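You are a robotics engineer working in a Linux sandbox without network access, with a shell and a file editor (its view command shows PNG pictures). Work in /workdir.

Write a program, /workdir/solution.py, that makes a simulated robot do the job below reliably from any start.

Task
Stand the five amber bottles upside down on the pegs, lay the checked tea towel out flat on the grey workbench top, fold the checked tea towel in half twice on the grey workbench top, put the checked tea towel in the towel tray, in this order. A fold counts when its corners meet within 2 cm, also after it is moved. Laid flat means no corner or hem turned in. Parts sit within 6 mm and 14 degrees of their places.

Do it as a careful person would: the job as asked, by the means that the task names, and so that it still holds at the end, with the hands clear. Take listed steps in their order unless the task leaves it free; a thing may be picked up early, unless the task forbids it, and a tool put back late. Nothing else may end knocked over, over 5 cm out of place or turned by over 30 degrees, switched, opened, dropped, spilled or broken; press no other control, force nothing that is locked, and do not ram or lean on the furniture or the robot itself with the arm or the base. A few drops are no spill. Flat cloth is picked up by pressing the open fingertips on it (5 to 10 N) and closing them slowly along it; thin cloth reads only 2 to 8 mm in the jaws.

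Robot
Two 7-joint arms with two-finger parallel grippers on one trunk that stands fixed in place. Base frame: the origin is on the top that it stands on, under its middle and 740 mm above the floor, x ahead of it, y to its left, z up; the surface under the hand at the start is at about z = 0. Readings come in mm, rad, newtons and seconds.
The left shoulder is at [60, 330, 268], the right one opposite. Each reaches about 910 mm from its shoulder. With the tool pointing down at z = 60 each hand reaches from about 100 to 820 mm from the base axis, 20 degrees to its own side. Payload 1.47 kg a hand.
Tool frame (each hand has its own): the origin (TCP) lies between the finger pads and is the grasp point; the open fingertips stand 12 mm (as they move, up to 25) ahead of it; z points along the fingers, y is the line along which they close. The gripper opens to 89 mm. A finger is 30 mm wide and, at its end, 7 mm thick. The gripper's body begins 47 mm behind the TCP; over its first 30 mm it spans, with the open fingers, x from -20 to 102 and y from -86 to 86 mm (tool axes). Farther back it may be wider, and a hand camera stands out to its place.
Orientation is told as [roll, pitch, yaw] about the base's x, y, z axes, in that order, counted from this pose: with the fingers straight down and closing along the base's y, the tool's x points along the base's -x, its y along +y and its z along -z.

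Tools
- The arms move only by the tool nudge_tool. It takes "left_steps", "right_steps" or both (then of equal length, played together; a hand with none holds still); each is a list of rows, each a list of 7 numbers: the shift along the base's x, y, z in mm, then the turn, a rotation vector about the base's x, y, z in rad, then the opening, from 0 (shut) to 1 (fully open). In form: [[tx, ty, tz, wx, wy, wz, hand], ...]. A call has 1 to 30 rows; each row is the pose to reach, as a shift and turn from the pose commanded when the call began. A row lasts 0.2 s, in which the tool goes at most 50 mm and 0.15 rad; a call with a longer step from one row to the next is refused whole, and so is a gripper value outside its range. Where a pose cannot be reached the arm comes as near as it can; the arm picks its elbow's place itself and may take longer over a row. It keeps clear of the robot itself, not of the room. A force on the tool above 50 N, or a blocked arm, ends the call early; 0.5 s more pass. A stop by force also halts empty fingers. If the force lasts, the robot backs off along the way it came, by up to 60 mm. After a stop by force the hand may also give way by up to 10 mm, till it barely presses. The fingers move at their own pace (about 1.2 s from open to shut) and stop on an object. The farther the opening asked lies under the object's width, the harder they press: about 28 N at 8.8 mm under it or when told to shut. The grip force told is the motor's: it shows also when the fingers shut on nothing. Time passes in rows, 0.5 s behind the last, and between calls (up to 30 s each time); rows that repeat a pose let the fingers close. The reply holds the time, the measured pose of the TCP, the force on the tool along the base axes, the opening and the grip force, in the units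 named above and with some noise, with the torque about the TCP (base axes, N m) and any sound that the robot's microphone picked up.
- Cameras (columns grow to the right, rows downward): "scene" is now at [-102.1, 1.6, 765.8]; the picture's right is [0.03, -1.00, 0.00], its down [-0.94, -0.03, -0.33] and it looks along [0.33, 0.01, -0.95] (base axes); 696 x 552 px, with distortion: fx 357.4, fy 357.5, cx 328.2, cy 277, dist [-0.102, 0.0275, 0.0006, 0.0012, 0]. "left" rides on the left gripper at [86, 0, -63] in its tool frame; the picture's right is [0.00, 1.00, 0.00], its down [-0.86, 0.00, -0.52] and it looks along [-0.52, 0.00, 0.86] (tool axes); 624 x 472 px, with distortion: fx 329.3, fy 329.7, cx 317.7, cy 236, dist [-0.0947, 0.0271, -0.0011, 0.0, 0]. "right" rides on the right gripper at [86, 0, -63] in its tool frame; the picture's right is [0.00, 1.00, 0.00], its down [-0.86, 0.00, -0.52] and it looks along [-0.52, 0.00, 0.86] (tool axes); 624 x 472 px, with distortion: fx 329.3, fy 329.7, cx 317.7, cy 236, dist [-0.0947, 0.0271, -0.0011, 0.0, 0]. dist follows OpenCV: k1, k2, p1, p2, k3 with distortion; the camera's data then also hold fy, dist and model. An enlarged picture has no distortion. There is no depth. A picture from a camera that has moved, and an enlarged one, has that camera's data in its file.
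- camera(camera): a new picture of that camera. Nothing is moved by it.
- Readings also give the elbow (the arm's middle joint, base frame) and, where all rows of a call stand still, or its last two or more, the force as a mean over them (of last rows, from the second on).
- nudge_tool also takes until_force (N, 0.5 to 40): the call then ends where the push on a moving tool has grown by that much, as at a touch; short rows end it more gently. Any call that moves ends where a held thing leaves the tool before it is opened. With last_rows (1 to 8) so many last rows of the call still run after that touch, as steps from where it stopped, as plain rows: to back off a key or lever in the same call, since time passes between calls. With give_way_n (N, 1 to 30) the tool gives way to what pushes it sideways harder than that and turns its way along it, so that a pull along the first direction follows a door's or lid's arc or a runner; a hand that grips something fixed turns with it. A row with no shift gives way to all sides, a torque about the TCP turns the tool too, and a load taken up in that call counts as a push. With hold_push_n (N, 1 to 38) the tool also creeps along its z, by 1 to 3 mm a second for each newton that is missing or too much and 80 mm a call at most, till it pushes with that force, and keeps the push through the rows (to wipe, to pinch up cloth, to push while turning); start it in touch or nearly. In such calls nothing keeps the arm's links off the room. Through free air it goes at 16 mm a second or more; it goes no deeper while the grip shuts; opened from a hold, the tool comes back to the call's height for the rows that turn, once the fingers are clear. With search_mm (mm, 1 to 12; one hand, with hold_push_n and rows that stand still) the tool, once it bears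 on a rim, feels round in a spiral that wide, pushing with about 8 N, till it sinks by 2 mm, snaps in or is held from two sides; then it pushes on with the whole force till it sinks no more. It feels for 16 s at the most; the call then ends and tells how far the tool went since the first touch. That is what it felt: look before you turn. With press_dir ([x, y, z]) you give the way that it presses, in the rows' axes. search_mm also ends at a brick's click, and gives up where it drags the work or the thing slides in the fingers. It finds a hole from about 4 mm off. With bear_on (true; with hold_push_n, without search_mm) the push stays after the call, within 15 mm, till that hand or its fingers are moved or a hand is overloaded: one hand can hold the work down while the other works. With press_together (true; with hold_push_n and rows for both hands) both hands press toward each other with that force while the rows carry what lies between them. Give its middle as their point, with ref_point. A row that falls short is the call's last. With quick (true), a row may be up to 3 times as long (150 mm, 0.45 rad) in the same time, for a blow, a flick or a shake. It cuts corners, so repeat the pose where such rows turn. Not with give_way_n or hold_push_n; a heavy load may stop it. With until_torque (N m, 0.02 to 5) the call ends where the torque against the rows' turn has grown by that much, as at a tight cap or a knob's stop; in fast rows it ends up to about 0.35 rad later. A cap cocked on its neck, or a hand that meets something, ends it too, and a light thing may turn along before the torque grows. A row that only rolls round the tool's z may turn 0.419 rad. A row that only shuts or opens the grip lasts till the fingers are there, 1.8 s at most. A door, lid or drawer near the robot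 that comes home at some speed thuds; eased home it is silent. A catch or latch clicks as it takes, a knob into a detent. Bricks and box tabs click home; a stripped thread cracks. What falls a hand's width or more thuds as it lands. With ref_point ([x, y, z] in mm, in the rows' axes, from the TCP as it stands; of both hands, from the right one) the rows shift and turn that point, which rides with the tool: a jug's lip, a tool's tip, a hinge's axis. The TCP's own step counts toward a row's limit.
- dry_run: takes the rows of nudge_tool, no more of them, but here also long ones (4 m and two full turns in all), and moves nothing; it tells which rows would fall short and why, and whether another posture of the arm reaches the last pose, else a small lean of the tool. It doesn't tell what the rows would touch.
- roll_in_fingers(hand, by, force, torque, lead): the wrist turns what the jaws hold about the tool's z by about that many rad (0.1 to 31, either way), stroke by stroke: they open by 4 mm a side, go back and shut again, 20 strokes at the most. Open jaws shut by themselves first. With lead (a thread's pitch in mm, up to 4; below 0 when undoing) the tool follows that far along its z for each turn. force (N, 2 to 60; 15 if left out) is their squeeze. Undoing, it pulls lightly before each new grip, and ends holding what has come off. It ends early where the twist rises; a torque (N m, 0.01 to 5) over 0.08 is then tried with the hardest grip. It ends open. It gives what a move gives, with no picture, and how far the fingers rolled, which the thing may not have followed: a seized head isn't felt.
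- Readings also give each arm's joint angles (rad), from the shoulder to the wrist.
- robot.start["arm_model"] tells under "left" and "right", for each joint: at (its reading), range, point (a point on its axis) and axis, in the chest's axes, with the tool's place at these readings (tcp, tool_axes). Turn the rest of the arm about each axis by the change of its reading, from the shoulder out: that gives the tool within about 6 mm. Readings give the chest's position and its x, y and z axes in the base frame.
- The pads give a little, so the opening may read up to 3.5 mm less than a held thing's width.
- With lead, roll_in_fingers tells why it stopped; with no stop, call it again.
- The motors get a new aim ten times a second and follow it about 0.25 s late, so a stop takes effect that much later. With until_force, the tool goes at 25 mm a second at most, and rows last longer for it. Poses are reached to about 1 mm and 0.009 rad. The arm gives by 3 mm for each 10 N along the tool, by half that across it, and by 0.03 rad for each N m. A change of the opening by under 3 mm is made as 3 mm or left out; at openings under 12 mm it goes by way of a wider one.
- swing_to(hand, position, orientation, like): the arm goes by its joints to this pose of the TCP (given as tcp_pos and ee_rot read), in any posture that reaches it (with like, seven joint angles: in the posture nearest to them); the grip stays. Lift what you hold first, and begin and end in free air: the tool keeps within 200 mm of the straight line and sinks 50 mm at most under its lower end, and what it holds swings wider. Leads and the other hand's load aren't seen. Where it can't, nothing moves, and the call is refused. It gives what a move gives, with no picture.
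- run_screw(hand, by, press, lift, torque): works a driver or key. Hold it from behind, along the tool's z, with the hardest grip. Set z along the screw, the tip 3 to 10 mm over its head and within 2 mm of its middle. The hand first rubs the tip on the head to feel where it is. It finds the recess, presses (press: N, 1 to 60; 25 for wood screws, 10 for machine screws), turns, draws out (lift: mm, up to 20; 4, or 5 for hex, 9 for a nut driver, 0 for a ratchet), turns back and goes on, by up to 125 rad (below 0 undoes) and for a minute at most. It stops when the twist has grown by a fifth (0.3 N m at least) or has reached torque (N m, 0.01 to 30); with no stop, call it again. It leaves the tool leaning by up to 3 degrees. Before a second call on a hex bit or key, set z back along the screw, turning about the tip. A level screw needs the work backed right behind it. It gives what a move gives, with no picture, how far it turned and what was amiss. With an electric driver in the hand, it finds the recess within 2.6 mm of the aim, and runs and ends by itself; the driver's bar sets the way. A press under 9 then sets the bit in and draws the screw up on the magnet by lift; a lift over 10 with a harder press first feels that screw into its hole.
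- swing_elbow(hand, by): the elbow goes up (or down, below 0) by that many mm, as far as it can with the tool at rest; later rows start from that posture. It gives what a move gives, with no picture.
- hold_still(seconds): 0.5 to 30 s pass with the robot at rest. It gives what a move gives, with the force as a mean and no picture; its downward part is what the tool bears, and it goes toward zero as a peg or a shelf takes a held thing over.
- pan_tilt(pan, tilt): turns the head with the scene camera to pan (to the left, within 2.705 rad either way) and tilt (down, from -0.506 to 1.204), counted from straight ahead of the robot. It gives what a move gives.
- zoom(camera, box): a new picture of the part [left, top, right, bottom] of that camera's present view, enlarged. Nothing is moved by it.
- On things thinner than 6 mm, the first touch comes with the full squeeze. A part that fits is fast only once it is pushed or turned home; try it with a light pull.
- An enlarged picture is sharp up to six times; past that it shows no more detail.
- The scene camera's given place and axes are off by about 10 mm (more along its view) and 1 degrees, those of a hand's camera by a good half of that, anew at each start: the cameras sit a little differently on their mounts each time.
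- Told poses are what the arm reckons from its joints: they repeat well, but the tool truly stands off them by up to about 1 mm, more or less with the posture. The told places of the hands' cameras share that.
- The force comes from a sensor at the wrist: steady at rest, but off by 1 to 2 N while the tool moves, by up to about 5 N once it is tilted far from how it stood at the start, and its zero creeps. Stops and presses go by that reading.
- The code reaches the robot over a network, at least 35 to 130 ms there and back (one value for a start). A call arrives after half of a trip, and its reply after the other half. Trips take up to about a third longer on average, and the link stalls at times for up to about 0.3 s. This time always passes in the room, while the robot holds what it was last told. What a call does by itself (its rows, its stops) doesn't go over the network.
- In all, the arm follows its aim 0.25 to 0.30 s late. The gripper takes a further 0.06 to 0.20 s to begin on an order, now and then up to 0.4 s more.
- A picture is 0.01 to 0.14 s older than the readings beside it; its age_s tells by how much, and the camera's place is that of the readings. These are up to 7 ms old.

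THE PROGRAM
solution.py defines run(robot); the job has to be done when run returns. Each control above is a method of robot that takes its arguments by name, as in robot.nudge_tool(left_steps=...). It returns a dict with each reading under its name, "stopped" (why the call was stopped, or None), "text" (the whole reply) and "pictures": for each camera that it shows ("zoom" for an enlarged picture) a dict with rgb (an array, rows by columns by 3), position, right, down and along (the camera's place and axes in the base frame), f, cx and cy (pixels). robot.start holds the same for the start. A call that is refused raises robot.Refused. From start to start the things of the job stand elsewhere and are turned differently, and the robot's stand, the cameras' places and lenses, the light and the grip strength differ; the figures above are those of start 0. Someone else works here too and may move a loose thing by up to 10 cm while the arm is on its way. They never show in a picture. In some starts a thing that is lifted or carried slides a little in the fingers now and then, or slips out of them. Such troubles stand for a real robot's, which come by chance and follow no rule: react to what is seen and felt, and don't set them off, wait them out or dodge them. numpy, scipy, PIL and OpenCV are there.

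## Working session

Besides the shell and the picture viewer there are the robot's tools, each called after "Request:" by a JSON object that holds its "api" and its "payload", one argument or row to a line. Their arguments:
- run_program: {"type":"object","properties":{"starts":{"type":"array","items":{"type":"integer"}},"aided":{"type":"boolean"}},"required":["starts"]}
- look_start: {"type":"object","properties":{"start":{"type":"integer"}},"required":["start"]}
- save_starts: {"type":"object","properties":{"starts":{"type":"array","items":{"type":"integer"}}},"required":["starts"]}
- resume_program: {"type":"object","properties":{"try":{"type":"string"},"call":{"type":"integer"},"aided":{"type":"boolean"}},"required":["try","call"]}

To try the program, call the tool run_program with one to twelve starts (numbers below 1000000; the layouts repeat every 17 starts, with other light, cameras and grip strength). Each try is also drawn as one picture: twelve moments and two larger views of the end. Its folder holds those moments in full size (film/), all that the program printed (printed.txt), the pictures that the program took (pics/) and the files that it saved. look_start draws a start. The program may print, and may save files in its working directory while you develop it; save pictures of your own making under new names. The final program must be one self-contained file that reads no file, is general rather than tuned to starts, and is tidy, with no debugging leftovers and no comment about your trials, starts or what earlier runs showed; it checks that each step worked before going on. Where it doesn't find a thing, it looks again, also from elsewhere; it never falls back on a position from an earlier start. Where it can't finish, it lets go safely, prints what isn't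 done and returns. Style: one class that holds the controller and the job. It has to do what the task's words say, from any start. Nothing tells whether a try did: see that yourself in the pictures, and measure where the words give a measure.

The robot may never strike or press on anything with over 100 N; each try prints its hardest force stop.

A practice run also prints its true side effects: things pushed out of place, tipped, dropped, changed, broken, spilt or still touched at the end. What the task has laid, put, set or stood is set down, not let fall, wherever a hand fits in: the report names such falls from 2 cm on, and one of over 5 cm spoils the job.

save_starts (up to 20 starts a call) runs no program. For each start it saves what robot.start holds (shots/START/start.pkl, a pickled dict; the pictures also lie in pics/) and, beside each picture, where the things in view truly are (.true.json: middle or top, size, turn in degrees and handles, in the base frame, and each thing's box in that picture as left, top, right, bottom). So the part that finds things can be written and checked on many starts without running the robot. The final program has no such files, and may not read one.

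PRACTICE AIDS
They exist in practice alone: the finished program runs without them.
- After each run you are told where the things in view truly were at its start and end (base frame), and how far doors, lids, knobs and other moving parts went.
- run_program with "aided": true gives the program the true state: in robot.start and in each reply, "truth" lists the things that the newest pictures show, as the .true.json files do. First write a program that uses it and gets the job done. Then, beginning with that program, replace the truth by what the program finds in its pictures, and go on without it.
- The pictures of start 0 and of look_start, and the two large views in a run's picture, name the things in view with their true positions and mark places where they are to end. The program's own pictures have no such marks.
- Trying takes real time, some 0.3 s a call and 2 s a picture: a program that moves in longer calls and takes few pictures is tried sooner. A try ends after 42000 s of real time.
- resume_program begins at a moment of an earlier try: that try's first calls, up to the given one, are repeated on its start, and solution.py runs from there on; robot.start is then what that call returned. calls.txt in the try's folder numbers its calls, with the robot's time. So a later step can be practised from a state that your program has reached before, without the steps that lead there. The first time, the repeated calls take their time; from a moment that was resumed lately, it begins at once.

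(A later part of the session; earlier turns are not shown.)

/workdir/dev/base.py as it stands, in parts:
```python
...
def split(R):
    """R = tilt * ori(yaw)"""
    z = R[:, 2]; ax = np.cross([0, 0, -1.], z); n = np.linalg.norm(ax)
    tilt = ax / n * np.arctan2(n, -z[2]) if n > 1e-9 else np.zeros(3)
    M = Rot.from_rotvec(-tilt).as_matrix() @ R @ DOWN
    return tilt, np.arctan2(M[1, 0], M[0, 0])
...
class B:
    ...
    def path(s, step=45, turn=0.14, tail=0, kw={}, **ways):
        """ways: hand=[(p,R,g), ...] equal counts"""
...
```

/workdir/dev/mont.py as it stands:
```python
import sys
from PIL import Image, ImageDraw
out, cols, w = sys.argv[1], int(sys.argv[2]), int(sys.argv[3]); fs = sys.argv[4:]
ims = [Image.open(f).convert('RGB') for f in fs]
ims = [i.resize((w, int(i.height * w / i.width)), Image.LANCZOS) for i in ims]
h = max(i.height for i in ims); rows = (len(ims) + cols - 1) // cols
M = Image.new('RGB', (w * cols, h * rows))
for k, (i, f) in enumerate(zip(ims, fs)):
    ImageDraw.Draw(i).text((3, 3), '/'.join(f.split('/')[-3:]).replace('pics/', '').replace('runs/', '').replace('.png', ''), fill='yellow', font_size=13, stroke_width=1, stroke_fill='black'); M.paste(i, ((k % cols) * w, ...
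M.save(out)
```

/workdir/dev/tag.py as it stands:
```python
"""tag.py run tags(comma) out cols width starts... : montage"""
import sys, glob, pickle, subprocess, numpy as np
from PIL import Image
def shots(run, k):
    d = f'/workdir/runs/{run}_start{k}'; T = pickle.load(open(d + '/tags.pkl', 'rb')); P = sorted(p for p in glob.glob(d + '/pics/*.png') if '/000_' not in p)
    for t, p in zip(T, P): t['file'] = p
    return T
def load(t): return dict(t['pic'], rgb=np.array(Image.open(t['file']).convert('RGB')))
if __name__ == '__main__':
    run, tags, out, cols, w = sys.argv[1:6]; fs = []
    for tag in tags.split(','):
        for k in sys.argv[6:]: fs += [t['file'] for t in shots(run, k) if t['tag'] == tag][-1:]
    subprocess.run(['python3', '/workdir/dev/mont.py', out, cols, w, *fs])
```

Request:
{"api": "run_program", "payload": {
  "starts": [13,12,1,10],
  "aided": true
}}

```text
start 13: the program ran to its end; ended at 166 s after 106 calls; force stops 0; side effects: dr bottle4 is still touched; picture: runs/014_start13/film.png
truly, at the start (base frame, mm): draining rack middle [227.0, -244.0, 52.0], turned -95.0 degrees; amber bottle middle [378.0, -404.0, 27.0], turned 82.0 degrees; amber bottle middle [386.0, -350.0, 27.0], turned 82.0 degrees; amber bottle middle [393.0, -298.0, 27.0], turned 82.0 degrees; amber bottle middle [401.0, -247.0, 27.0], turned 82.0 degrees; amber bottle middle [407.0, -198.0, 27.0], turned 82.0 degrees; checked tea towel middle [261.0, 110.0, 19.0], its own corners [[270.0, -32.0, 1.0], [325.0, 89.0, 2.0], [210.0, 199.0, 1.0], [190.0, 66.0, 1.0]], 27% lying open; grey workbench top top [123.0, 28.0, 0.0], turned 90.0 degrees; towel tray top [345.0, 426.0, 4.0], turned 91.0 degrees; rinsing board middle [320.0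, -289.0, 8.0], turned 82.0 degrees; towel tray middle [345.0, 426.0, 13.0], turned 91.0 degrees
truly, at the end (base frame, mm): draining rack middle [227.0, -244.0, 52.0], turned -95.0 degrees; amber bottle middle [218.0, -348.0, 85.0], turned 60.0 degrees; amber bottle middle [386.0, -350.0, 27.0], turned 82.0 degrees; amber bottle middle [393.0, -299.0, 27.0], turned 81.0 degrees; amber bottle middle [401.0, -248.0, 26.0], turned 84.0 degrees; amber bottle middle [243.0, -180.0, 225.0], turned -169.0 degrees; checked tea towel middle [261.0, 110.0, 19.0], its own corners [[270.0, -32.0, 1.0], [325.0, 89.0, 2.0], [210.0, 199.0, 1.0], [190.0, 66.0, 1.0]], 27% lying open; grey workbench top top [123.0, 28.0, 0.0], turned 90.0 degrees; towel tray top [345.0, 426.0, 4.0], turned 91.0 degrees; rinsing board middle [320.0, -289.0, 8.0], turned 82.0 degrees; towel tray middle [345.0, 426.0, 13.0], turned 91.0 degrees; painted t-shirt middle [160.0, -556.0, 32.0], its own corners (two of the hem, then the upper outer ends) [[239.0, -552.0, 1.0], [167.0, -560.0, 1.0], [111.0, -458.0, 1.0], [215.0, -633.0, 1.0]], the middle of its top edge [76.0, -534.0, 5.0], 21% lying open
^^^^^^^^^^^^^^^^^^^^^^^^^^^^^^^^^^
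  File "solution.py", line 763, in <genexpr>
    if all(self.stand_bottle(hand, bottle, peg) for bottle, peg in self.plan_order(hand)) and not self.free_pegs():
           ~~~~~~~~~~~~~~~~~^^^^^^^^^^^^^^^^^^^
  File "solution.py", line 741, in stand_bottle
    raise RuntimeError("a bottle does not go onto its peg")
RuntimeError: a bottle does not go onto its peg

start 12: the program ran to its end; ended at 111 s after 66 calls; force stops 0; side effects: pressed on bench ledge with the arm or base; picture: runs/014_start12/film.png
truly, at the start (base frame, mm): draining rack middle [369.0, -359.0, 52.0], turned -86.0 degrees; amber bottle middle [464.0, -373.0, 27.0], turned 94.0 degrees; amber bottle middle [460.0, -318.0, 27.0], turned 94.0 degrees; amber bottle middle [457.0, -266.0, 27.0], turned 94.0 degrees; amber bottle middle [453.0, -214.0, 27.0], turned 94.0 degrees; amber bottle middle [450.0, -165.0, 27.0], turned 94.0 degrees; checked tea towel middle [261.0, 110.0, 19.0], its own corners [[270.0, -32.0, 1.0], [325.0, 89.0, 2.0], [210.0, 199.0, 1.0], [190.0, 66.0, 1.0]], 27% lying open; grey workbench top top [123.0, 28.0, 0.0], turned 90.0 degrees; towel tray top [354.0, 383.0, 4.0], turned 95.0 degrees; rinsing board middle [383.0, -272.0, 8.0], turned 94.0 degrees; towel tray middle [354.0, 383.0, 13.0], turned 95.0 degrees
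truly, at the end (base frame, mm): draining rack middle [368.0, -359.0, 52.0], turned -86.0 degrees; amber bottle middle [374.0, -462.0, 85.0], turned 55.0 degrees; amber bottle middle [371.0, -412.0, 85.0], turned 135.0 degrees; amber bottle middle [456.0, -268.0, 27.0], turned 92.0 degrees; amber bottle middle [453.0, -213.0, 27.0], turned 94.0 degrees; amber bottle middle [449.0, -165.0, 27.0], turned 94.0 degrees; checked tea towel middle [261.0, 110.0, 19.0], its own corners [[270.0, -32.0, 1.0], [325.0, 89.0, 2.0], [210.0, 199.0, 1.0], [190.0, 66.0, 1.0]], 27% lying open; grey workbench top top [123.0, 28.0, 0.0], turned 90.0 degrees; towel tray top [354.0, 383.0, 4.0], turned 95.0 degrees; painted t-shirt middle [160.0, -556.0, 32.0], its own corners (two of the hem, then the upper outer ends) [[239.0, -552.0, 1.0], [167.0, -560.0, 1.0], [111.0, -458.0, 1.0], [215.0, -633.0, 1.0]], the middle of its top edge [76.0, -534.0, 5.0], 21% lying open; rinsing board middle [382.0, -272.0, 8.0], turned 94.0 degrees; towel tray middle [354.0, 383.0, 13.0], turned 95.0 degrees
lace + 80 * UP, None, None)]})
    ~~~~~~~^^^^^^^^^^^^^^^^^^^^^^^^^^^^^^^^^^^^^^^^^^^^^^^^^^^^^^^^^^^^^^^^^^^^^^^^^^^^^^^^^^^^^^
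  File "solution.py", line 389, in go
    raise RuntimeError("a move ended early: %s" % self.now["stopped"])
RuntimeError: a move ended early: stopped in row 6 (right hand): the arm was blocked (upper arm on something outside); the commanded pose is now the measured one

start 1: the program ran to its end; ended at 31 s after 22 calls; force stops 0; side effects: none; picture: runs/014_start1/film.png
truly, at the start (base frame, mm): draining rack middle [242.0, -357.0, 49.0], turned -90.0 degrees; amber bottle middle [464.0, -487.0, 27.0], turned 91.0 degrees; amber bottle middle [462.0, -432.0, 27.0], turned 91.0 degrees; amber bottle middle [461.0, -380.0, 27.0], turned 91.0 degrees; amber bottle middle [460.0, -328.0, 27.0], turned 91.0 degrees; amber bottle middle [459.0, -279.0, 27.0], turned 91.0 degrees; checked tea towel middle [263.0, 8.0, 21.0], its own corners [[270.0, -131.0, 1.0], [324.0, -11.0, 2.0], [210.0, 95.0, 1.0], [187.0, -40.0, 6.0]], 25% lying open; grey workbench top top [123.0, -72.0, 0.0], turned 90.0 degrees; towel tray top [302.0, 237.0, 4.0], turned 82.0 degrees; painted t-shirt middle [160.0, -656.0, 32.0], its own corners (two of the hem, then the upper outer ends) [[239.0, -652.0, 1.0], [167.0, -660.0, 1.0], [111.0, -558.0, 1.0], [215.0, -733.0, 1.0]], the middle of its top edge [76.0, -634.0, 5.0], 21% lying open
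truly, at the end (base frame, mm): draining rack middle [242.0, -357.0, 49.0], turned -90.0 degrees; amber bottle middle [464.0, -487.0, 27.0], turned 91.0 degrees; amber bottle middle [462.0, -432.0, 27.0], turned 91.0 degrees; amber bottle middle [461.0, -380.0, 27.0], turned 91.0 degrees; amber bottle middle [460.0, -328.0, 27.0], turned 91.0 degrees; amber bottle middle [459.0, -279.0, 27.0], turned 91.0 degrees; checked tea towel middle [263.0, 8.0, 21.0], its own corners [[270.0, -131.0, 1.0], [324.0, -11.0, 2.0], [210.0, 95.0, 1.0], [187.0, -40.0, 6.0]], 25% lying open; grey workbench top top [123.0, -72.0, 0.0], turned 90.0 degrees; towel tray top [302.0, 237.0, 4.0], turned 82.0 degrees; towel tray middle [302.0, 237.0, 13.0], turned 82.0 degrees; rinsing board middle [387.0, -383.0, 8.0], turned 91.0 degrees
y", line 796, in run
    experiment(job)
    ~~~~~~~~~~^^^^^
  File "solution.py", line 802, in experiment
    job.stand_bottles()
    ~~~~~~~~~~~~~~~~~^^
  File "solution.py", line 762, in stand_bottles
    self.find_bottles(hand)
    ~~~~~~~~~~~~~~~~~^^^^^^
  File "solution.py", line 593, in find_bottles
    raise RuntimeError("no lying bottle was found")
RuntimeError: no lying bottle was found

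start 10: the program ran to its end; ended at 36 s after 19 calls; force stops 0; side effects: dr bottle0 is still touched; picture: runs/014_start10/film.png
truly, at the start (base frame, mm): draining rack middle [226.0, -207.0, 52.0], turned -173.0 degrees; amber bottle middle [418.0, -381.0, 27.0], turned 87.0 degrees; amber bottle middle [421.0, -326.0, 27.0], turned 87.0 degrees; amber bottle middle [423.0, -274.0, 27.0], turned 87.0 degrees; amber bottle middle [426.0, -222.0, 27.0], turned 87.0 degrees; amber bottle middle [428.0, -173.0, 27.0], turned 87.0 degrees; checked tea towel middle [263.0, 109.0, 22.0], its own corners [[271.0, -31.0, 1.0], [325.0, 91.0, 2.0], [214.0, 199.0, 14.0], [201.0, 62.0, 1.0]], 26% lying open; grey workbench top top [123.0, 28.0, 0.0], turned 90.0 degrees; towel tray top [340.0, 331.0, 4.0], turned 102.0 degrees; rinsing board middle [349.0, -272.0, 8.0], turned 87.0 degrees; towel tray middle [340.0, 331.0, 13.0], turned 102.0 degrees
truly, at the end (base frame, mm): draining rack middle [226.0, -207.0, 52.0], turned -173.0 degrees; amber bottle middle [414.0, -365.0, 221.0], turned 89.0 degrees; amber bottle middle [421.0, -326.0, 27.0], turned 87.0 degrees; amber bottle middle [423.0, -274.0, 27.0], turned 87.0 degrees; amber bottle middle [426.0, -222.0, 27.0], turned 87.0 degrees; amber bottle middle [428.0, -173.0, 27.0], turned 87.0 degrees; checked tea towel middle [263.0, 109.0, 22.0], its own corners [[271.0, -31.0, 1.0], [325.0, 91.0, 2.0], [214.0, 199.0, 14.0], [201.0, 62.0, 1.0]], 26% lying open; grey workbench top top [123.0, 28.0, 0.0], turned 90.0 degrees; towel tray top [340.0, 331.0, 4.0], turned 102.0 degrees; rinsing board middle [349.0, -272.0, 8.0], turned 87.0 degrees; towel tray middle [340.0, 331.0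, 13.0], turned 102.0 degrees; painted t-shirt middle [160.0, -556.0, 32.0], its own corners (two of the hem, then the upper outer ends) [[239.0, -552.0, 1.0], [167.0, -560.0, 1.0], [111.0, -458.0, 1.0], [215.0, -633.0, 1.0]], the middle of its top edge [76.0, -534.0, 5.0], 21% lying open
t=1, **{hand: [self.over_peg(held, peg, approach, 75)]})
    ~~~~~~~^^^^^^^^^^^^^^^^^^^^^^^^^^^^^^^^^^^^^^^^^^^^^^^^^^^^^^^^^^^^
  File "solution.py", line 389, in go
    raise RuntimeError("a move ended early: %s" % self.now["stopped"])
RuntimeError: a move ended early: stopped in row 3 (right hand): the arm was blocked (upper arm on something outside); the commanded pose is now the measured one
```

```bash
cd /workdir; for k in 13 12 1 10; do echo == $k; cut -c1-260 runs/014_start$k/log.txt | grep -v "^  File\|^    [~a-z]" | head -$([ $k = 13 ] && echo 75 || echo 0); done; echo; tail -32 runs/014_start12/log.txt | cut -c1-330 | grep -v "^  File\|^    [~a-z]"; echo; grep "^#" runs/014_start10/log.txt | tail -8| cut -c1-330
```

```text
== 13
#1 stand_bottles swing t=3.6 r18  l[440.1, 329.8, 320.2][0.0, 0.0, 3.14] F[0.2, -0.7, -0.3] w88.7 q[0.02, -0.34, -0.02, 2.12, -0.01, 1.36, 0.0]
#2 stand_bottles swing t=6.9 r15  r[479.8, -390.9, 299.6][-0.002, 0.0, 3.138] F[0.0, 0.2, -0.1] w88.7 q[-0.13, -0.18, -0.01, 2.03, 0.0, 1.3, -0.14]
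#3 find_rack camer t=6.9 r3  
#4 survey_rack nudge t=9.1 r11  r[256.1, -226.3, 255.1][0.269, -0.288, 2.384] F[0.4, -0.1, 0.0] w88.7 q[-0.05, -0.6, 0.32, 2.44, 0.24, 1.66, 0.87]
#5 survey_rack camer t=9.1 r1  
#6 survey_rack nudge t=11.7 r7  r[257.5, -227.7, 255.3][-0.192, -0.34, -2.627] F[0.3, 0.1, -0.2] w88.7 q[0.22, -0.56, 0.09, 2.45, 0.16, 1.63, -0.22]
#7 survey_rack camer t=11.7 r1  
#8 survey_rack nudge t=14.3 r7  r[257.3, -227.2, 255.0][-0.388, 0.036, -1.466] F[0.2, 0.0, -0.2] w88.7 q[0.48, -0.56, -0.12, 2.45, 0.08, 1.62, -1.3]
#9 survey_rack camer t=14.3 r2  
   rack [226.7, -242.85, 96.99, 1.47, -0.01, 0.0] [0.75, 0.91, 0.91]
   cal [1.0, -3.39, -6.0, 0.0, 0.01, 0.02] [225.99, -243.81, 94.35, 1.48, 0.01, -0.0]
#10 find_bottles camer t=14.3 r6  
#11 find_bottles nudge t=19.5 r10  r[405.0, -269.1, 250.6][-0.002, 0.002, -3.14] F[-0.2, 0.1, 0.0] w88.7 q[0.07, -0.42, 0.09, 2.39, 0.04, 1.18, 0.14]
#12 find_bottles camer t=19.5 r1  
   bottle [363.04, -191.19, -0.15, 0.57] 26.5 0.42
   bottle [355.93, -239.2, -0.15, 0.44] 26.5 0.41
   bottle [332.62, -394.75, -0.16, 0.39] 26.5 0.57
   bottle [348.02, -290.46, -0.15, 0.46] 26.5 0.46
   bottle [340.38, -341.62, -0.15, 0.42] 26.5 0.46
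   order [0, 1, 2, 3, 4] [15.0, 14.0, 15.0, 12.0, 16.0]
   order [4, 3, 2, 1, 0] [14.0, 13.0, 15.0, 12.0, 16.0]
   order [0, 1, 2, 3, 4] [12.0, 16.0, 15.0, 13.0, 14.0]
   order [4, 3, 2, 1, 0] [12.0, 16.0, 12.0, 8.0, 14.0]
#13 pick_bottle nudge t=23.7 r11  r[347.5, -397.1, 122.9][0.003, 0.309, 2.978] F[-0.4, 0.1, 0.0] w50.0 q[-0.15, -0.69, -0.14, 3.06, -0.13, 0.46, 0.01]
#14 pick_bottle camer t=23.7 r2  
   bottle [356.54, -239.73, -0.15, 0.31] 26.5 0.52
   bottle [333.25, -396.68, -0.15, 0.45] 26.5 0.39
   bottle [348.87, -291.07, -0.15, 0.33] 26.5 0.44
   bottle [341.15, -343.18, -0.14, 0.19] 26.5 0.6
   plan 0 14.77 [18.0, 155.67]
#15 pick_bottle nudge t=25.4 r4  r[348.6, -398.5, 88.1][0.001, 0.318, 2.986] F[-0.2, 0.0, 0.0] w46.0 q[-0.15, -0.52, -0.16, 3.1, -0.14, 0.24, -0.01]
#16 pick_bottle nudge t=27.7 r7  r[349.2, -400.1, 43.2][0.002, 0.315, 2.995] F[-0.1, 0.0, 0.0] w46.0 q[-0.12, -0.23, -0.2, 3.1, -0.14, -0.05, -0.03]
#17 pick_bottle nudge t=28.9 r7  r[349.3, -399.6, 44.0][0.0, 0.314, 2.991] F[-0.8, -0.5, 2.0] w35.5 q[-0.12, -0.23, -0.2, 3.1, -0.14, -0.04, -0.03]
#18 stand_bottle nudge t=31.4 r15  r[349.2, -399.1, 243.8][0.002, 0.314, 2.99] F[-0.3, 0.0, -0.5] w35.5 q[-0.12, -0.92, -0.12, 2.8, -0.09, 0.95, -0.01]
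#19 thread_bottle nudge t=34.9 r16  r[231.2, -355.0, 244.9][-0.017, -1.245, 2.728] F[-0.4, 0.1, -2.6] w35.5 q[-0.1, 0.05, -0.22, 2.23, 0.12, 2.11, 0.08]
#20 thread_bottle camer t=34.9 r2  
   held [-0.64, 1.01, 3.04, 0.0, 0.01] 1.0
#21 thread_bottle nudge t=38.7 r14  r[234.4, -355.1, 180.2][-0.037, -1.248, 2.751] F[-0.1, -0.1, -2.5] w35.5 q[-0.11, 0.19, -0.21, 2.27, 0.13, 1.93, 0.03]
#22 thread_bottle camer t=38.7 r1  
   close [-0.41, -0.06, -0.63, 0.0, -0.0, -0.0] 0.91
   held [0.94, -0.15, -2.28, 0.03, -0.0] 1.0
#23 thread_bottle nudge t=40.0 r5  r[235.0, -355.2, 175.2][-0.023, -1.276, 2.738] F[-0.1, -0.1, -2.6] w35.5 q[-0.11, 0.22, -0.21, 2.26, 0.13, 1.94, 0.03]
#24 thread_bottle camer t=40.0 r2  
#25 thread_bottle nudge t=42.5 r9  r[235.1, -355.2, 153.9][-0.023, -1.276, 2.738] F[-0.2, -0.1, -2.6] w35.5 q[-0.11, 0.27, -0.21, 2.27, 0.14, 1.88, 0.02]
#26 thread_bottle nudge t=44.4 r8  r[235.0, -355.8, 121.0][-0.023, -1.278, 2.747] F[-0.1, 0.0, -2.5] w35.5 q[-0.11, 0.36, -0.2, 2.27, 0.14, 1.8, -0.0]
#27 thread_bottle nudge t=46.0 r10  r[234.9, -355.9, 115.0][-0.021, -1.276, 2.737] F[0.1, -0.4, -2.1] w35.5 q[-0.11, 0.38, -0.2, 2.27, 0.15, 1.78, -0.01]
#28 stand_bottle nudge t=47.1 r9  r[234.9, -355.9, 115.0][-0.021, -1.276, 2.737] F[-0.2, -0.3, -2.1] w45.6 q[-0.11, 0.38, -0.2, 2.27, 0.15, 1.78, -0.01]
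#29 stand_bottle nudge t=48.5 r5  r[234.2, -355.4, 174.8][-0.019, -1.274, 2.735] F[-0.3, -0.1, -2.2] w45.6 q[-0.11, 0.22, -0.21, 2.26, 0.13, 1.94, 0.03]
#30 stand_bottle nudge t=50.0 r4  r[234.8, -355.2, 234.6][-0.019, -1.276, 2.735] F[-0.1, -0.2, -2.2] w88.7 q[-0.11, 0.1, -0.21, 2.22, 0.13, 2.1, 0.07]
#31 stand_bottle nudge t=52.5 r7  r[261.2, -347.3, 254.9][-0.002, -0.49, 3.138] F[0.2, -0.3, -0.4] w88.7 q[0.01, -0.51, -0.06, 2.42, -0.04, 1.72, -0.02]
#32 stand_bottle camer t=52.5 r2  
   stands True
#33 pick_bottle nudge t=55.5 r8  r[356.2, -345.4, 123.6][0.002, 0.312, 3.007] F[-0.4, 0.0, 0.1] w49.6 q[-0.04, -0.68, 0.0, 3.06, -0.07, 0.46, 0.15]
#34 pick_bottle camer t=55.5 r1  
   bottle [363.45, -191.09, -0.14, 0.12] 26.5 0.35
   bottle [356.32, -239.0, -0.15, 0.16] 26.5 0.37
   bottle [341.04, -342.3, -0.15, 0.34] 26.5 0.43
   bottle [348.68, -291.61, -0.14, 0.28] 26.5 0.58
   plan 1 13.84 [18.0, -138.31]
#35 pick_bottle nudge t=57.0 r4  r[357.1, -345.1, 88.3][0.0, 0.314, 2.988] F[-0.3, -0.2, 0.2] w42.8 q[-0.07, -0.52, 0.03, 3.1, -0.08, 0.25, 0.19]
#36 pick_bottle nudge t=59.8 r10 stopped in row 10 (right hand): the force on the tool changed by as much as was asked; the commanded pose now lies on the row's line, as far along as  r[357.1, -345.2, 47.6][0.0, 0.314, 2.986] F[-0.3, -1.8, 0.4] w42.4 q[-0.19, 
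#37 stand_bottle nudge t=61.2 r6  r[356.0, -344.2, 199.6][0.0, 0.318, 2.988] F[0.0, -0.2, 0.2] w42.8 q[-0.02, -0.88, -0.0, 2.92, -0.06, 0.79, 0.17]
#38 stand_bottles nudge t=62.7 r4  r[356.1, -344.2, 199.2][0.0, 0.314, 2.988] F[-0.2, -0.1, -0.1] w88.7 q[-0.02, -0.88, -0.0, 2.92, -0.06, 0.79, 0.17]
#39 find_rack camer t=62.7 r1  
#40 survey_rack nudge t=65.0 r6  r[258.0, -199.9, 255.2][0.188, -0.253, 2.505] F[0.1, -0.2, -0.2] w88.7 q[0.05, -0.62, 0.32, 2.46, 0.26, 1.59, 0.86]
#41 survey_rack camer t=65.0 r1  
#42 survey_rack nudge t=67.6 r7  r[257.3, -199.5, 254.8][-0.185, -0.267, -2.536] F[0.1, 0.0, -0.3] w88.7 q[0.32, -0.59, 0.09, 2.46, 0.18, 1.57, -0.22]
#43 survey_rack camer t=67.6 r1  
#44 survey_rack nudge t=70.2 r7  r[257.8, -200.0, 254.6][-0.302, 0.063, -1.372] F[0.2, -0.2, -0.2] w88.7 q[0.59, -0.6, -0.12, 2.47, 0.08, 1.54, -1.29]
#45 survey_rack camer t=70.2 r2  
   rack [225.72, -243.75, 93.86, 1.48, 0.01, -0.0] [0.99, 1.0, 1.0]
#46 find_bottles camer t=70.2 r3  
#47 find_bottles nudge t=74.6 r10  r[375.7, -281.8, 250.4][-0.003, 0.003, -3.141] F[-0.2, -0.1, -0.1] w88.7 q[0.08, -0.54, 0.06, 2.47, 0.04, 1.2, 0.12]
#48 find_bottles camer t=74.6 r1  
   bottle [362.9, -191.15, -0.15, 0.46] 26.5 0.32
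== 12
== 1
== 10

   bottle [407.26, -218.17, 0.08, 0.15] 26.5 0.48
   bottle [404.0, -168.6, 0.07, 0.22] 26.5 0.32
   bottle [410.42, -270.55, 0.04, 0.28] 26.5 0.41
   bottle [266.89, -426.53, 0.11, -4.67] 17.8 2.74
   bottle [283.84, -509.43, 0.48, -0.9] 17.8 1.25
   order [1, 2, 3, 4] [16.0, 8.0, 13.0, 16.0]
   order [4, 3, 2, 1] [16.0, 11.0, -4.0, -3.0]
   order [1, 2, 3, 4] [8.0, 15.0, -4.0, 16.0]
   order [4, 3, 2, 1] [13.0, -4.0, -5.0, 8.0]
#66 pick_bottle nudge t=110.9 r17 stopped in row 6 (right hand): the arm was blocked (upper arm on something outside); the commanded pose is now the measured one r[350.2, -468.3, 211.7][-0.056, 0.372, -2.805] F[0.2, -0.3, -0.3] w49.9 q[0.28, -0.96, -0.85, 2.72, -0.47, 0.96, -0.5]
Traceback (most recent call last):
RuntimeError: a move ended early: stopped in row 6 (right hand): the arm was blocked (upper arm on something outside); the commanded pose is now the measured one


#12 find_bottles camer t=20.4 r1  
#13 pick_bottle nudge t=25.3 r13  r[383.1, -378.1, 124.4][0.003, 0.538, 3.093] F[-0.3, -0.2, -0.8] w49.9 q[-0.06, -0.58, -0.18, 3.14, -0.09, 0.05, -0.09]
#14 pick_bottle camer t=25.3 r2  
#15 pick_bottle nudge t=27.0 r5  r[386.8, -378.0, 89.3][-0.007, 0.538, 3.088] F[-0.5, -0.2, -0.8] w46.1 q[0.04, -0.33, -0.28, 3.14, -0.09, -0.2, -0.11]
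#16 pick_bottle nudge t=29.6 r9  r[385.9, -377.8, 44.9][0.002, 0.55, 3.082] F[-0.5, -2.1, 1.5] w45.6 q[0.1, 0.04, -0.37, 3.11, -0.22, -0.56, 0.02]
#17 pick_bottle nudge t=31.3 r11  r[384.8, -375.8, 44.2][0.004, 0.543, 3.084] F[-2.4, 1.7, 4.7] w36.0 q[0.1, 0.03, -0.36, 3.12, -0.21, -0.55, 0.01]
#18 stand_bottle nudge t=33.8 r14  r[384.7, -377.1, 244.8][0.002, 0.544, 3.079] F[-0.3, 0.0, -1.5] w36.0 q[-0.15, -0.96, -0.02, 2.93, 0.06, 0.63, -0.14]
#19 thread_bottle nudge t=35.7 r8 stopped in row 3 (right hand): the arm was blocked (upper arm on something outside); the commanded pose is now the measured one r[380.7, -362.9, 241.0][0.108, 0.452, -3.1] F[-0.4, 0.0, -0.9] w36.0 q[-0.14, -0.92, 0.07, 2.88, 0.01, 0.72, -0.11]
```

```bash
cd /workdir; sed -n '76,200p' runs/014_start13/log.txt | grep -v "^  File\|^    [~a-z]\|camer\|bottle \[" | cut -c1-210 | head -50; echo == 12; grep -v "^  File\|^    [~a-z]\|nudge\|order" runs/014_start12/log.txt | cut -c1-120 | sed -n '18,48p'; echo == 1;  grep -v "^  File\|^    [~a-z]" runs/014_start1/log.txt | cut -c1-100 | sed -n '10,24p'; ls runs/014_start12/pics | grep png | tr '\n' ' '; ls runs/014_start1/pics | grep png | tr '\n' ' '
```

```text
   order [1, 2, 3, 4] [-117.0, 12.0, 15.0, 13.0]
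   order [4, 3, 2, 1] [-117.0, 12.0, 12.0, 9.0]
   order [1, 2, 3, 4] [13.0, 15.0, 15.0, 14.0]
   order [4, 3, 2, 1] [13.0, 15.0, 12.0, 8.0]
#49 pick_bottle nudge t=78.1 r10  r[374.5, -192.8, 123.8][0.003, 0.535, 2.993] F[-0.5, -0.1, -0.1] w50.0 q[-0.07, -0.58, 0.73, 3.0, -0.03, 0.2, 0.82]
   plan 1 12.61 [31.0, -149.92]
#51 pick_bottle nudge t=80.8 r7  r[375.1, -192.7, 89.1][-0.004, 0.546, 2.99] F[-0.6, -0.1, 0.1] w42.0 q[0.26, -0.29, 0.13, 2.89, -1.33, 0.24, 1.81]
#52 pick_bottle nudge t=83.3 r10  r[375.0, -192.7, 44.6][0.0, 0.541, 2.993] F[-0.4, 0.8, 0.6] w41.6 q[0.22, -0.07, 0.17, 2.8, -1.79, 0.26, 2.28]
#53 pick_bottle nudge t=84.5 r8  r[374.8, -193.0, 44.8][0.0, 0.539, 2.993] F[-1.2, -0.4, 0.6] w35.9 q[0.22, -0.07, 0.17, 2.8, -1.79, 0.26, 2.28]
#54 stand_bottle nudge t=86.8 r10  r[373.5, -193.0, 244.3][-0.002, 0.539, 2.993] F[-0.6, -0.1, -0.5] w35.9 q[0.63, -0.78, -0.05, 2.79, -0.56, 0.79, 1.07]
#55 thread_bottle nudge t=90.8 r16  r[236.1, -285.9, 248.9][0.016, -1.021, -2.632] F[0.2, -1.0, 0.0] w35.9 q[0.8, -0.12, -0.38, 2.26, -0.13, 2.01, -0.06]
   held [0.66, 0.07, 1.66, 0.05, -0.01] 1.0
#57 thread_bottle nudge t=94.7 r18  r[239.7, -283.2, 184.0][0.028, -1.072, -2.632] F[0.3, -1.2, 0.0] w35.9 q[0.78, 0.05, -0.37, 2.32, -0.11, 1.84, -0.09]
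   close [0.21, -0.2, -0.11, 0.0, -0.01, 0.0] 0.38
#59 stand_bottle nudge t=96.6 r10  r[239.4, -283.2, 274.4][0.026, -1.071, -2.632] F[0.5, -1.0, 0.0] w35.9 q[0.78, -0.09, -0.35, 2.19, -0.13, 2.11, -0.08]
#61 survey_rack nudge t=100.1 r14  r[257.3, -199.8, 254.7][0.18, -0.257, 2.504] F[0.0, -0.1, -0.7] w35.9 q[0.66, -0.61, -0.18, 2.47, 0.06, 1.54, 1.13]
#63 survey_rack nudge t=102.7 r10  r[257.7, -199.4, 254.8][-0.173, -0.267, -2.538] F[0.1, -0.1, -0.8] w35.9 q[0.96, -0.65, -0.41, 2.47, -0.05, 1.54, 0.09]
#65 survey_rack nudge t=105.3 r11  r[258.0, -199.0, 254.5][-0.314, 0.066, -1.367] F[0.1, -0.2, -0.7] w35.9 q[1.28, -0.77, -0.65, 2.46, -0.2, 1.57, -0.93]
   rack [226.15, -243.57, 93.66, 1.48, 0.01, -0.0] [0.49, 0.85, 1.0]
   held [0.78, 0.71, 3.46, 0.02, 0.0] 1.0
#68 thread_bottle nudge t=109.9 r14  r[238.9, -283.1, 251.0][0.014, -1.045, -2.623] F[0.4, -0.9, -0.1] w35.9 q[1.07, -0.11, -0.64, 2.24, -0.13, 2.03, -0.05]
   held [0.19, -0.91, -1.45, 0.03, -0.01] 1.0
#70 thread_bottle nudge t=113.8 r15  r[241.3, -284.2, 184.1][0.03, -1.07, -2.646] F[0.2, -1.2, -0.1] w35.9 q[1.04, 0.06, -0.64, 2.31, -0.1, 1.84, -0.1]
   close [6.41, 4.17, -19.09, 0.01, -0.24, -0.16] 0.0
#72 stand_bottle nudge t=116.1 r8  r[240.5, -283.7, 274.7][0.03, -1.07, -2.646] F[0.1, -1.3, -0.4] w35.9 q[1.03, -0.11, -0.6, 2.18, -0.13, 2.12, -0.05]
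#74 survey_rack nudge t=119.6 r12  r[256.8, -198.6, 255.0][0.185, -0.261, 2.504] F[0.1, -0.3, -0.9] w35.9 q[0.88, -0.63, -0.35, 2.47, -0.02, 1.54, 1.24]
#76 survey_rack nudge t=122.2 r9  r[257.7, -199.9, 254.4][-0.183, -0.26, -2.534] F[0.2, -0.2, -0.6] w35.9 q[1.19, -0.74, -0.58, 2.47, -0.16, 1.55, 0.22]
#78 survey_rack nudge t=124.8 r11  r[257.4, -199.6, 255.1][-0.305, 0.065, -1.37] F[0.1, -0.2, -0.6] w35.9 q[1.53, -0.94, -0.79, 2.45, -0.34, 1.63, -0.73]
   rack [225.72, -243.78, 93.5, 1.48, 0.01, -0.0] [0.5, 0.85, 1.0]
   held [-0.18, 0.29, 0.3, -0.0, 0.0] 1.0
#81 thread_bottle nudge t=129.4 r18  r[239.1, -283.0, 250.8][0.0, -1.042, -2.616] F[0.2, -1.1, 0.0] w35.9 q[1.38, -0.15, -0.94, 2.24, -0.14, 2.04, -0.0]
   held [0.24, -1.32, -2.92, 0.01, -0.01] 1.0
#83 thread_bottle nudge t=133.3 r19  r[237.6, -285.0, 183.6][0.03, -1.047, -2.64] F[0.2, -1.0, -0.1] w35.9 q[1.35, 0.03, -0.95, 2.34, -0.1, 1.83, -0.09]
   close [6.13, 5.01, -20.1, 0.0, -0.23, -0.18] 0.27
#85 stand_bottle nudge t=136.5 r15  r[236.4, -285.0, 274.1][0.03, -1.047, -2.64] F[0.2, -1.0, -0.2] w35.9 q[1.4, -0.21, -0.94, 2.2, -0.16, 2.12, 0.05]
#87 survey_rack nudge t=140.0 r16  r[257.2, -199.0, 254.4][0.182, -0.262, 2.499] F[0.2, -0.1, -0.8] w35.9 q[1.06, -0.69, -0.49, 2.47, -0.09, 1.54, 1.34]
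#89 survey_rack nudge t=142.6 r12  r[257.2, -199.1, 255.1][-0.174, -0.259, -2.533] F[0.1, -0.2, -0.8] w35.9 q[1.4, -0.84, -0.71, 2.46, -0.26, 1.59, 0.36]
#91 survey_rack nudge t=145.2 r12  r[257.2, -198.7, 254.8][-0.314, 0.063, -1.365] F[0.1, -0.2, -0.7] w35.9 q[1.72, -1.1, -0.87, 2.43, -0.45, 1.72, -0.56]
   rack [225.58, -243.71, 93.21, 1.48, 0.01, -0.0] [0.5, 0.85, 1.0]
   held [0.23, -0.43, -0.79, 0.01, -0.0] 1.0
#94 thread_bottle nudge t=149.6 r16  r[238.3, -283.2, 250.2][0.017, -1.049, -2.63] F[0.2, -1.1, -0.1] w35.9 q[1.69, -0.25, -1.22, 2.23, -0.18, 2.06, 0.11]
   held [-0.14, -0.66, -1.15, 0.02, -0.01] 1.0
#96 thread_bottle nudge t=153.4 r18  r[239.4, -283.4, 183.8][0.037, -1.066, -2.648] F[0.2, -1.4, 0.1] w35.9 q[1.74, 0.18, -1.35, 2.32, -0.04, 1.83, -0.21]
   close [6.22, 4.77, -21.12, 0.0, -0.24, -0.18] 0.18
#98 stand_bottle nudge t=155.8 r11  r[238.5, -283.6, 274.4][0.03, -1.071, -2.641] F[0.2, -1.3, -0.2] w35.9 q[1.7, -0.28, -1.2, 2.18, -0.17, 2.14, 0.14]
#100 survey_rack nudge t=159.2 r18  r[256.7, -199.2, 254.8][0.185, -0.26, 2.505] F[0.1, -0.3, -0.7] w35.9 q[1.19, -0.73, -0.58, 2.47, -0.15, 1.55, 1.41]
#102 survey_rack nudge t=161.9 r13  r[257.2, -198.9, 254.5][-0.177, -0.265, -2.536] F[0.2, -0.1, -0.6] w35.9 q[1.51, -0.92, -0.78, 2.45, -0.33, 1.62, 0.45]
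#104 survey_rack nudge t=164.5 r10  r[257.5, -199.7, 254.7][-0.314, 0.07, -1.368] F[0.1, -0.4, -0.6] w35.9 q[1.83, -1.23, -0.9, 2.42, -0.52, 1.79, -0.45]
   rack [225.82, -243.88, 93.41, 1.48, 0.01, 0.0] [0.5, 0.85, 1.0]
   held [-0.13, 0.12, 0.77, 0.0, 0.0] 1.0
== 12
   bottle [419.48, -375.23, 0.06, 0.25] 26.5 0.38
   bottle [416.25, -319.74, 0.05, 1.21] 26.5 0.97
   plan 0 16 [22.0, 151.08]
#20 thread_bottle camer t=35.6 r2  
   held [-0.21, 0.14, -0.07, 0.04, 0.01] 1.0
#22 thread_bottle camer t=39.6 r1  
   close [-0.12, 0.05, 0.63, 0.0, -0.01, -0.0] 1.0
   held [0.51, 0.11, -0.93, -0.02, 0.0] 1.0
#24 thread_bottle camer t=41.2 r2  
#32 stand_bottle camer t=55.1 r2  
   stands True
#34 pick_bottle camer t=57.4 r1  
   bottle [405.73, -168.33, 0.06, 0.12] 26.5 0.44
   bottle [408.93, -216.89, 0.06, 0.3] 26.5 0.56
   bottle [415.68, -320.89, 0.06, 0.24] 26.5 0.41
   bottle [412.25, -269.12, 0.06, 0.43] 26.5 1.3
   plan 1 12.52 [22.0, 219.42]
#40 thread_bottle camer t=70.1 r2  
   held [-0.23, -0.19, -1.49, 0.04, -0.01] 1.0
#42 thread_bottle camer t=74.0 r1  
   close [0.57, -0.33, 1.76, 0.0, 0.0, -0.01] 0.73
   held [0.21, -0.04, -0.18, 0.0, 0.0] 0.95
#44 thread_bottle camer t=75.6 r2  
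#52 stand_bottle camer t=89.9 r2  
   stands False
#54 find_rack camer t=90.9 r1  
#56 survey_rack camer t=93.6 r1  
#58 survey_rack camer t=96.3 r2  
#60 survey_rack camer t=99.1 r1  
   rack [364.44, -307.55, 94.12, 1.65, 0.0, -0.0] [0.75, 0.75, 0.75]
#61 find_bottles camer t=99.1 r3  
== 1
   rack [231.77, -355.73, 89.33, 1.57, 0.22, 0.01] [0.94, 1.0, 1.0]
   cal [1.98, 2.45, -1.74, -0.0, -0.01, 0.01] [231.69, -355.94, 90.54, 1.56, 0.21, 0.01]
#10 find_bottles camer t=15.4 r6  
#11 find_bottles nudge t=20.5 r8  r[337.2, -194.9, 249.6][-0.005, 0.0, 3.138] F[0.0, 0.0, 0.0] w88.7
#12 find_bottles camer t=20.5 r1  
#13 find_bottles nudge t=22.0 r4  r[337.1, -285.5, 250.5][0.005, -0.089, -3.142] F[-0.1, -0.1, 0.1] 
#14 find_bottles camer t=22.0 r1  
#15 find_bottles nudge t=24.2 r6  r[337.9, -103.3, 249.8][0.0, -0.007, -3.14] F[0.0, -0.3, -0.1] w88
#16 find_bottles camer t=24.2 r2  
#17 find_bottles nudge t=26.1 r5  r[228.4, -195.0, 250.0][-0.007, -0.419, -3.14] F[-0.5, -0.9, -0.1]
#18 find_bottles camer t=26.1 r1  
#19 find_bottles nudge t=27.9 r5  r[246.6, -345.2, 249.6][0.004, -0.555, -3.14] F[-0.2, -0.9, -0.4] 
#20 find_bottles camer t=27.9 r2  
#21 find_bottles nudge t=30.4 r8  r[247.2, -44.5, 250.5][-0.002, 0.002, 3.14] F[-0.1, -0.1, 0.0] w88
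#22 find_bottles camer t=30.4 r2  
000_left.png 000_right.png 000_scene.png 004_scene.png 006_right.png 009_right.png 011_right.png 012_scene.png 014_right.png 017_right.png 025_right.png 027_right.png 030_right.png 040_right.png 042_right.png 050_right.png 052_right.png 055_right.png 065_right.png 067_scene.png 069_right.png 072_right.png 074_right.png 075_scene.png 077_right.png 079_right.png 000_left.png 000_right.png 000_scene.png 004_scene.png 006_right.png 009_right.png 011_right.png 012_scene.png 014_right.png 016_right.png 019_right.png 021_right.png 023_right.png 026_right.png 
```

```bash
cd /workdir; cat >> dev/tag.py <<'E'
def byn(run, k, n): return [t for t in shots(run, k) if t.get('n') == n][0]
E
cat > dev/pn.py <<'E'
"""pn.py run out cols width k:n,n ... : montage by call number"""
import sys, subprocess; sys.path.insert(0,'/workdir/dev')
from tag import *
run,out,cols,w=sys.argv[1:5]; fs=[]
for a in sys.argv[5:]:
    k,ns=a.split(':'); T=shots(run,k)
    for n in ns.split(','): fs+=[t['file'] for t in T if str(t.get('n'))==n or t['tag']==n]
subprocess.run(['python3','/workdir/dev/mont.py',out,cols,w,*fs])
E
python3 dev/pn.py 014 /tmp/m1.png 4 480 13:14,20,22,24,32,58,71,84 12:42,52 1:10,12
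```

```text
(no output)
```

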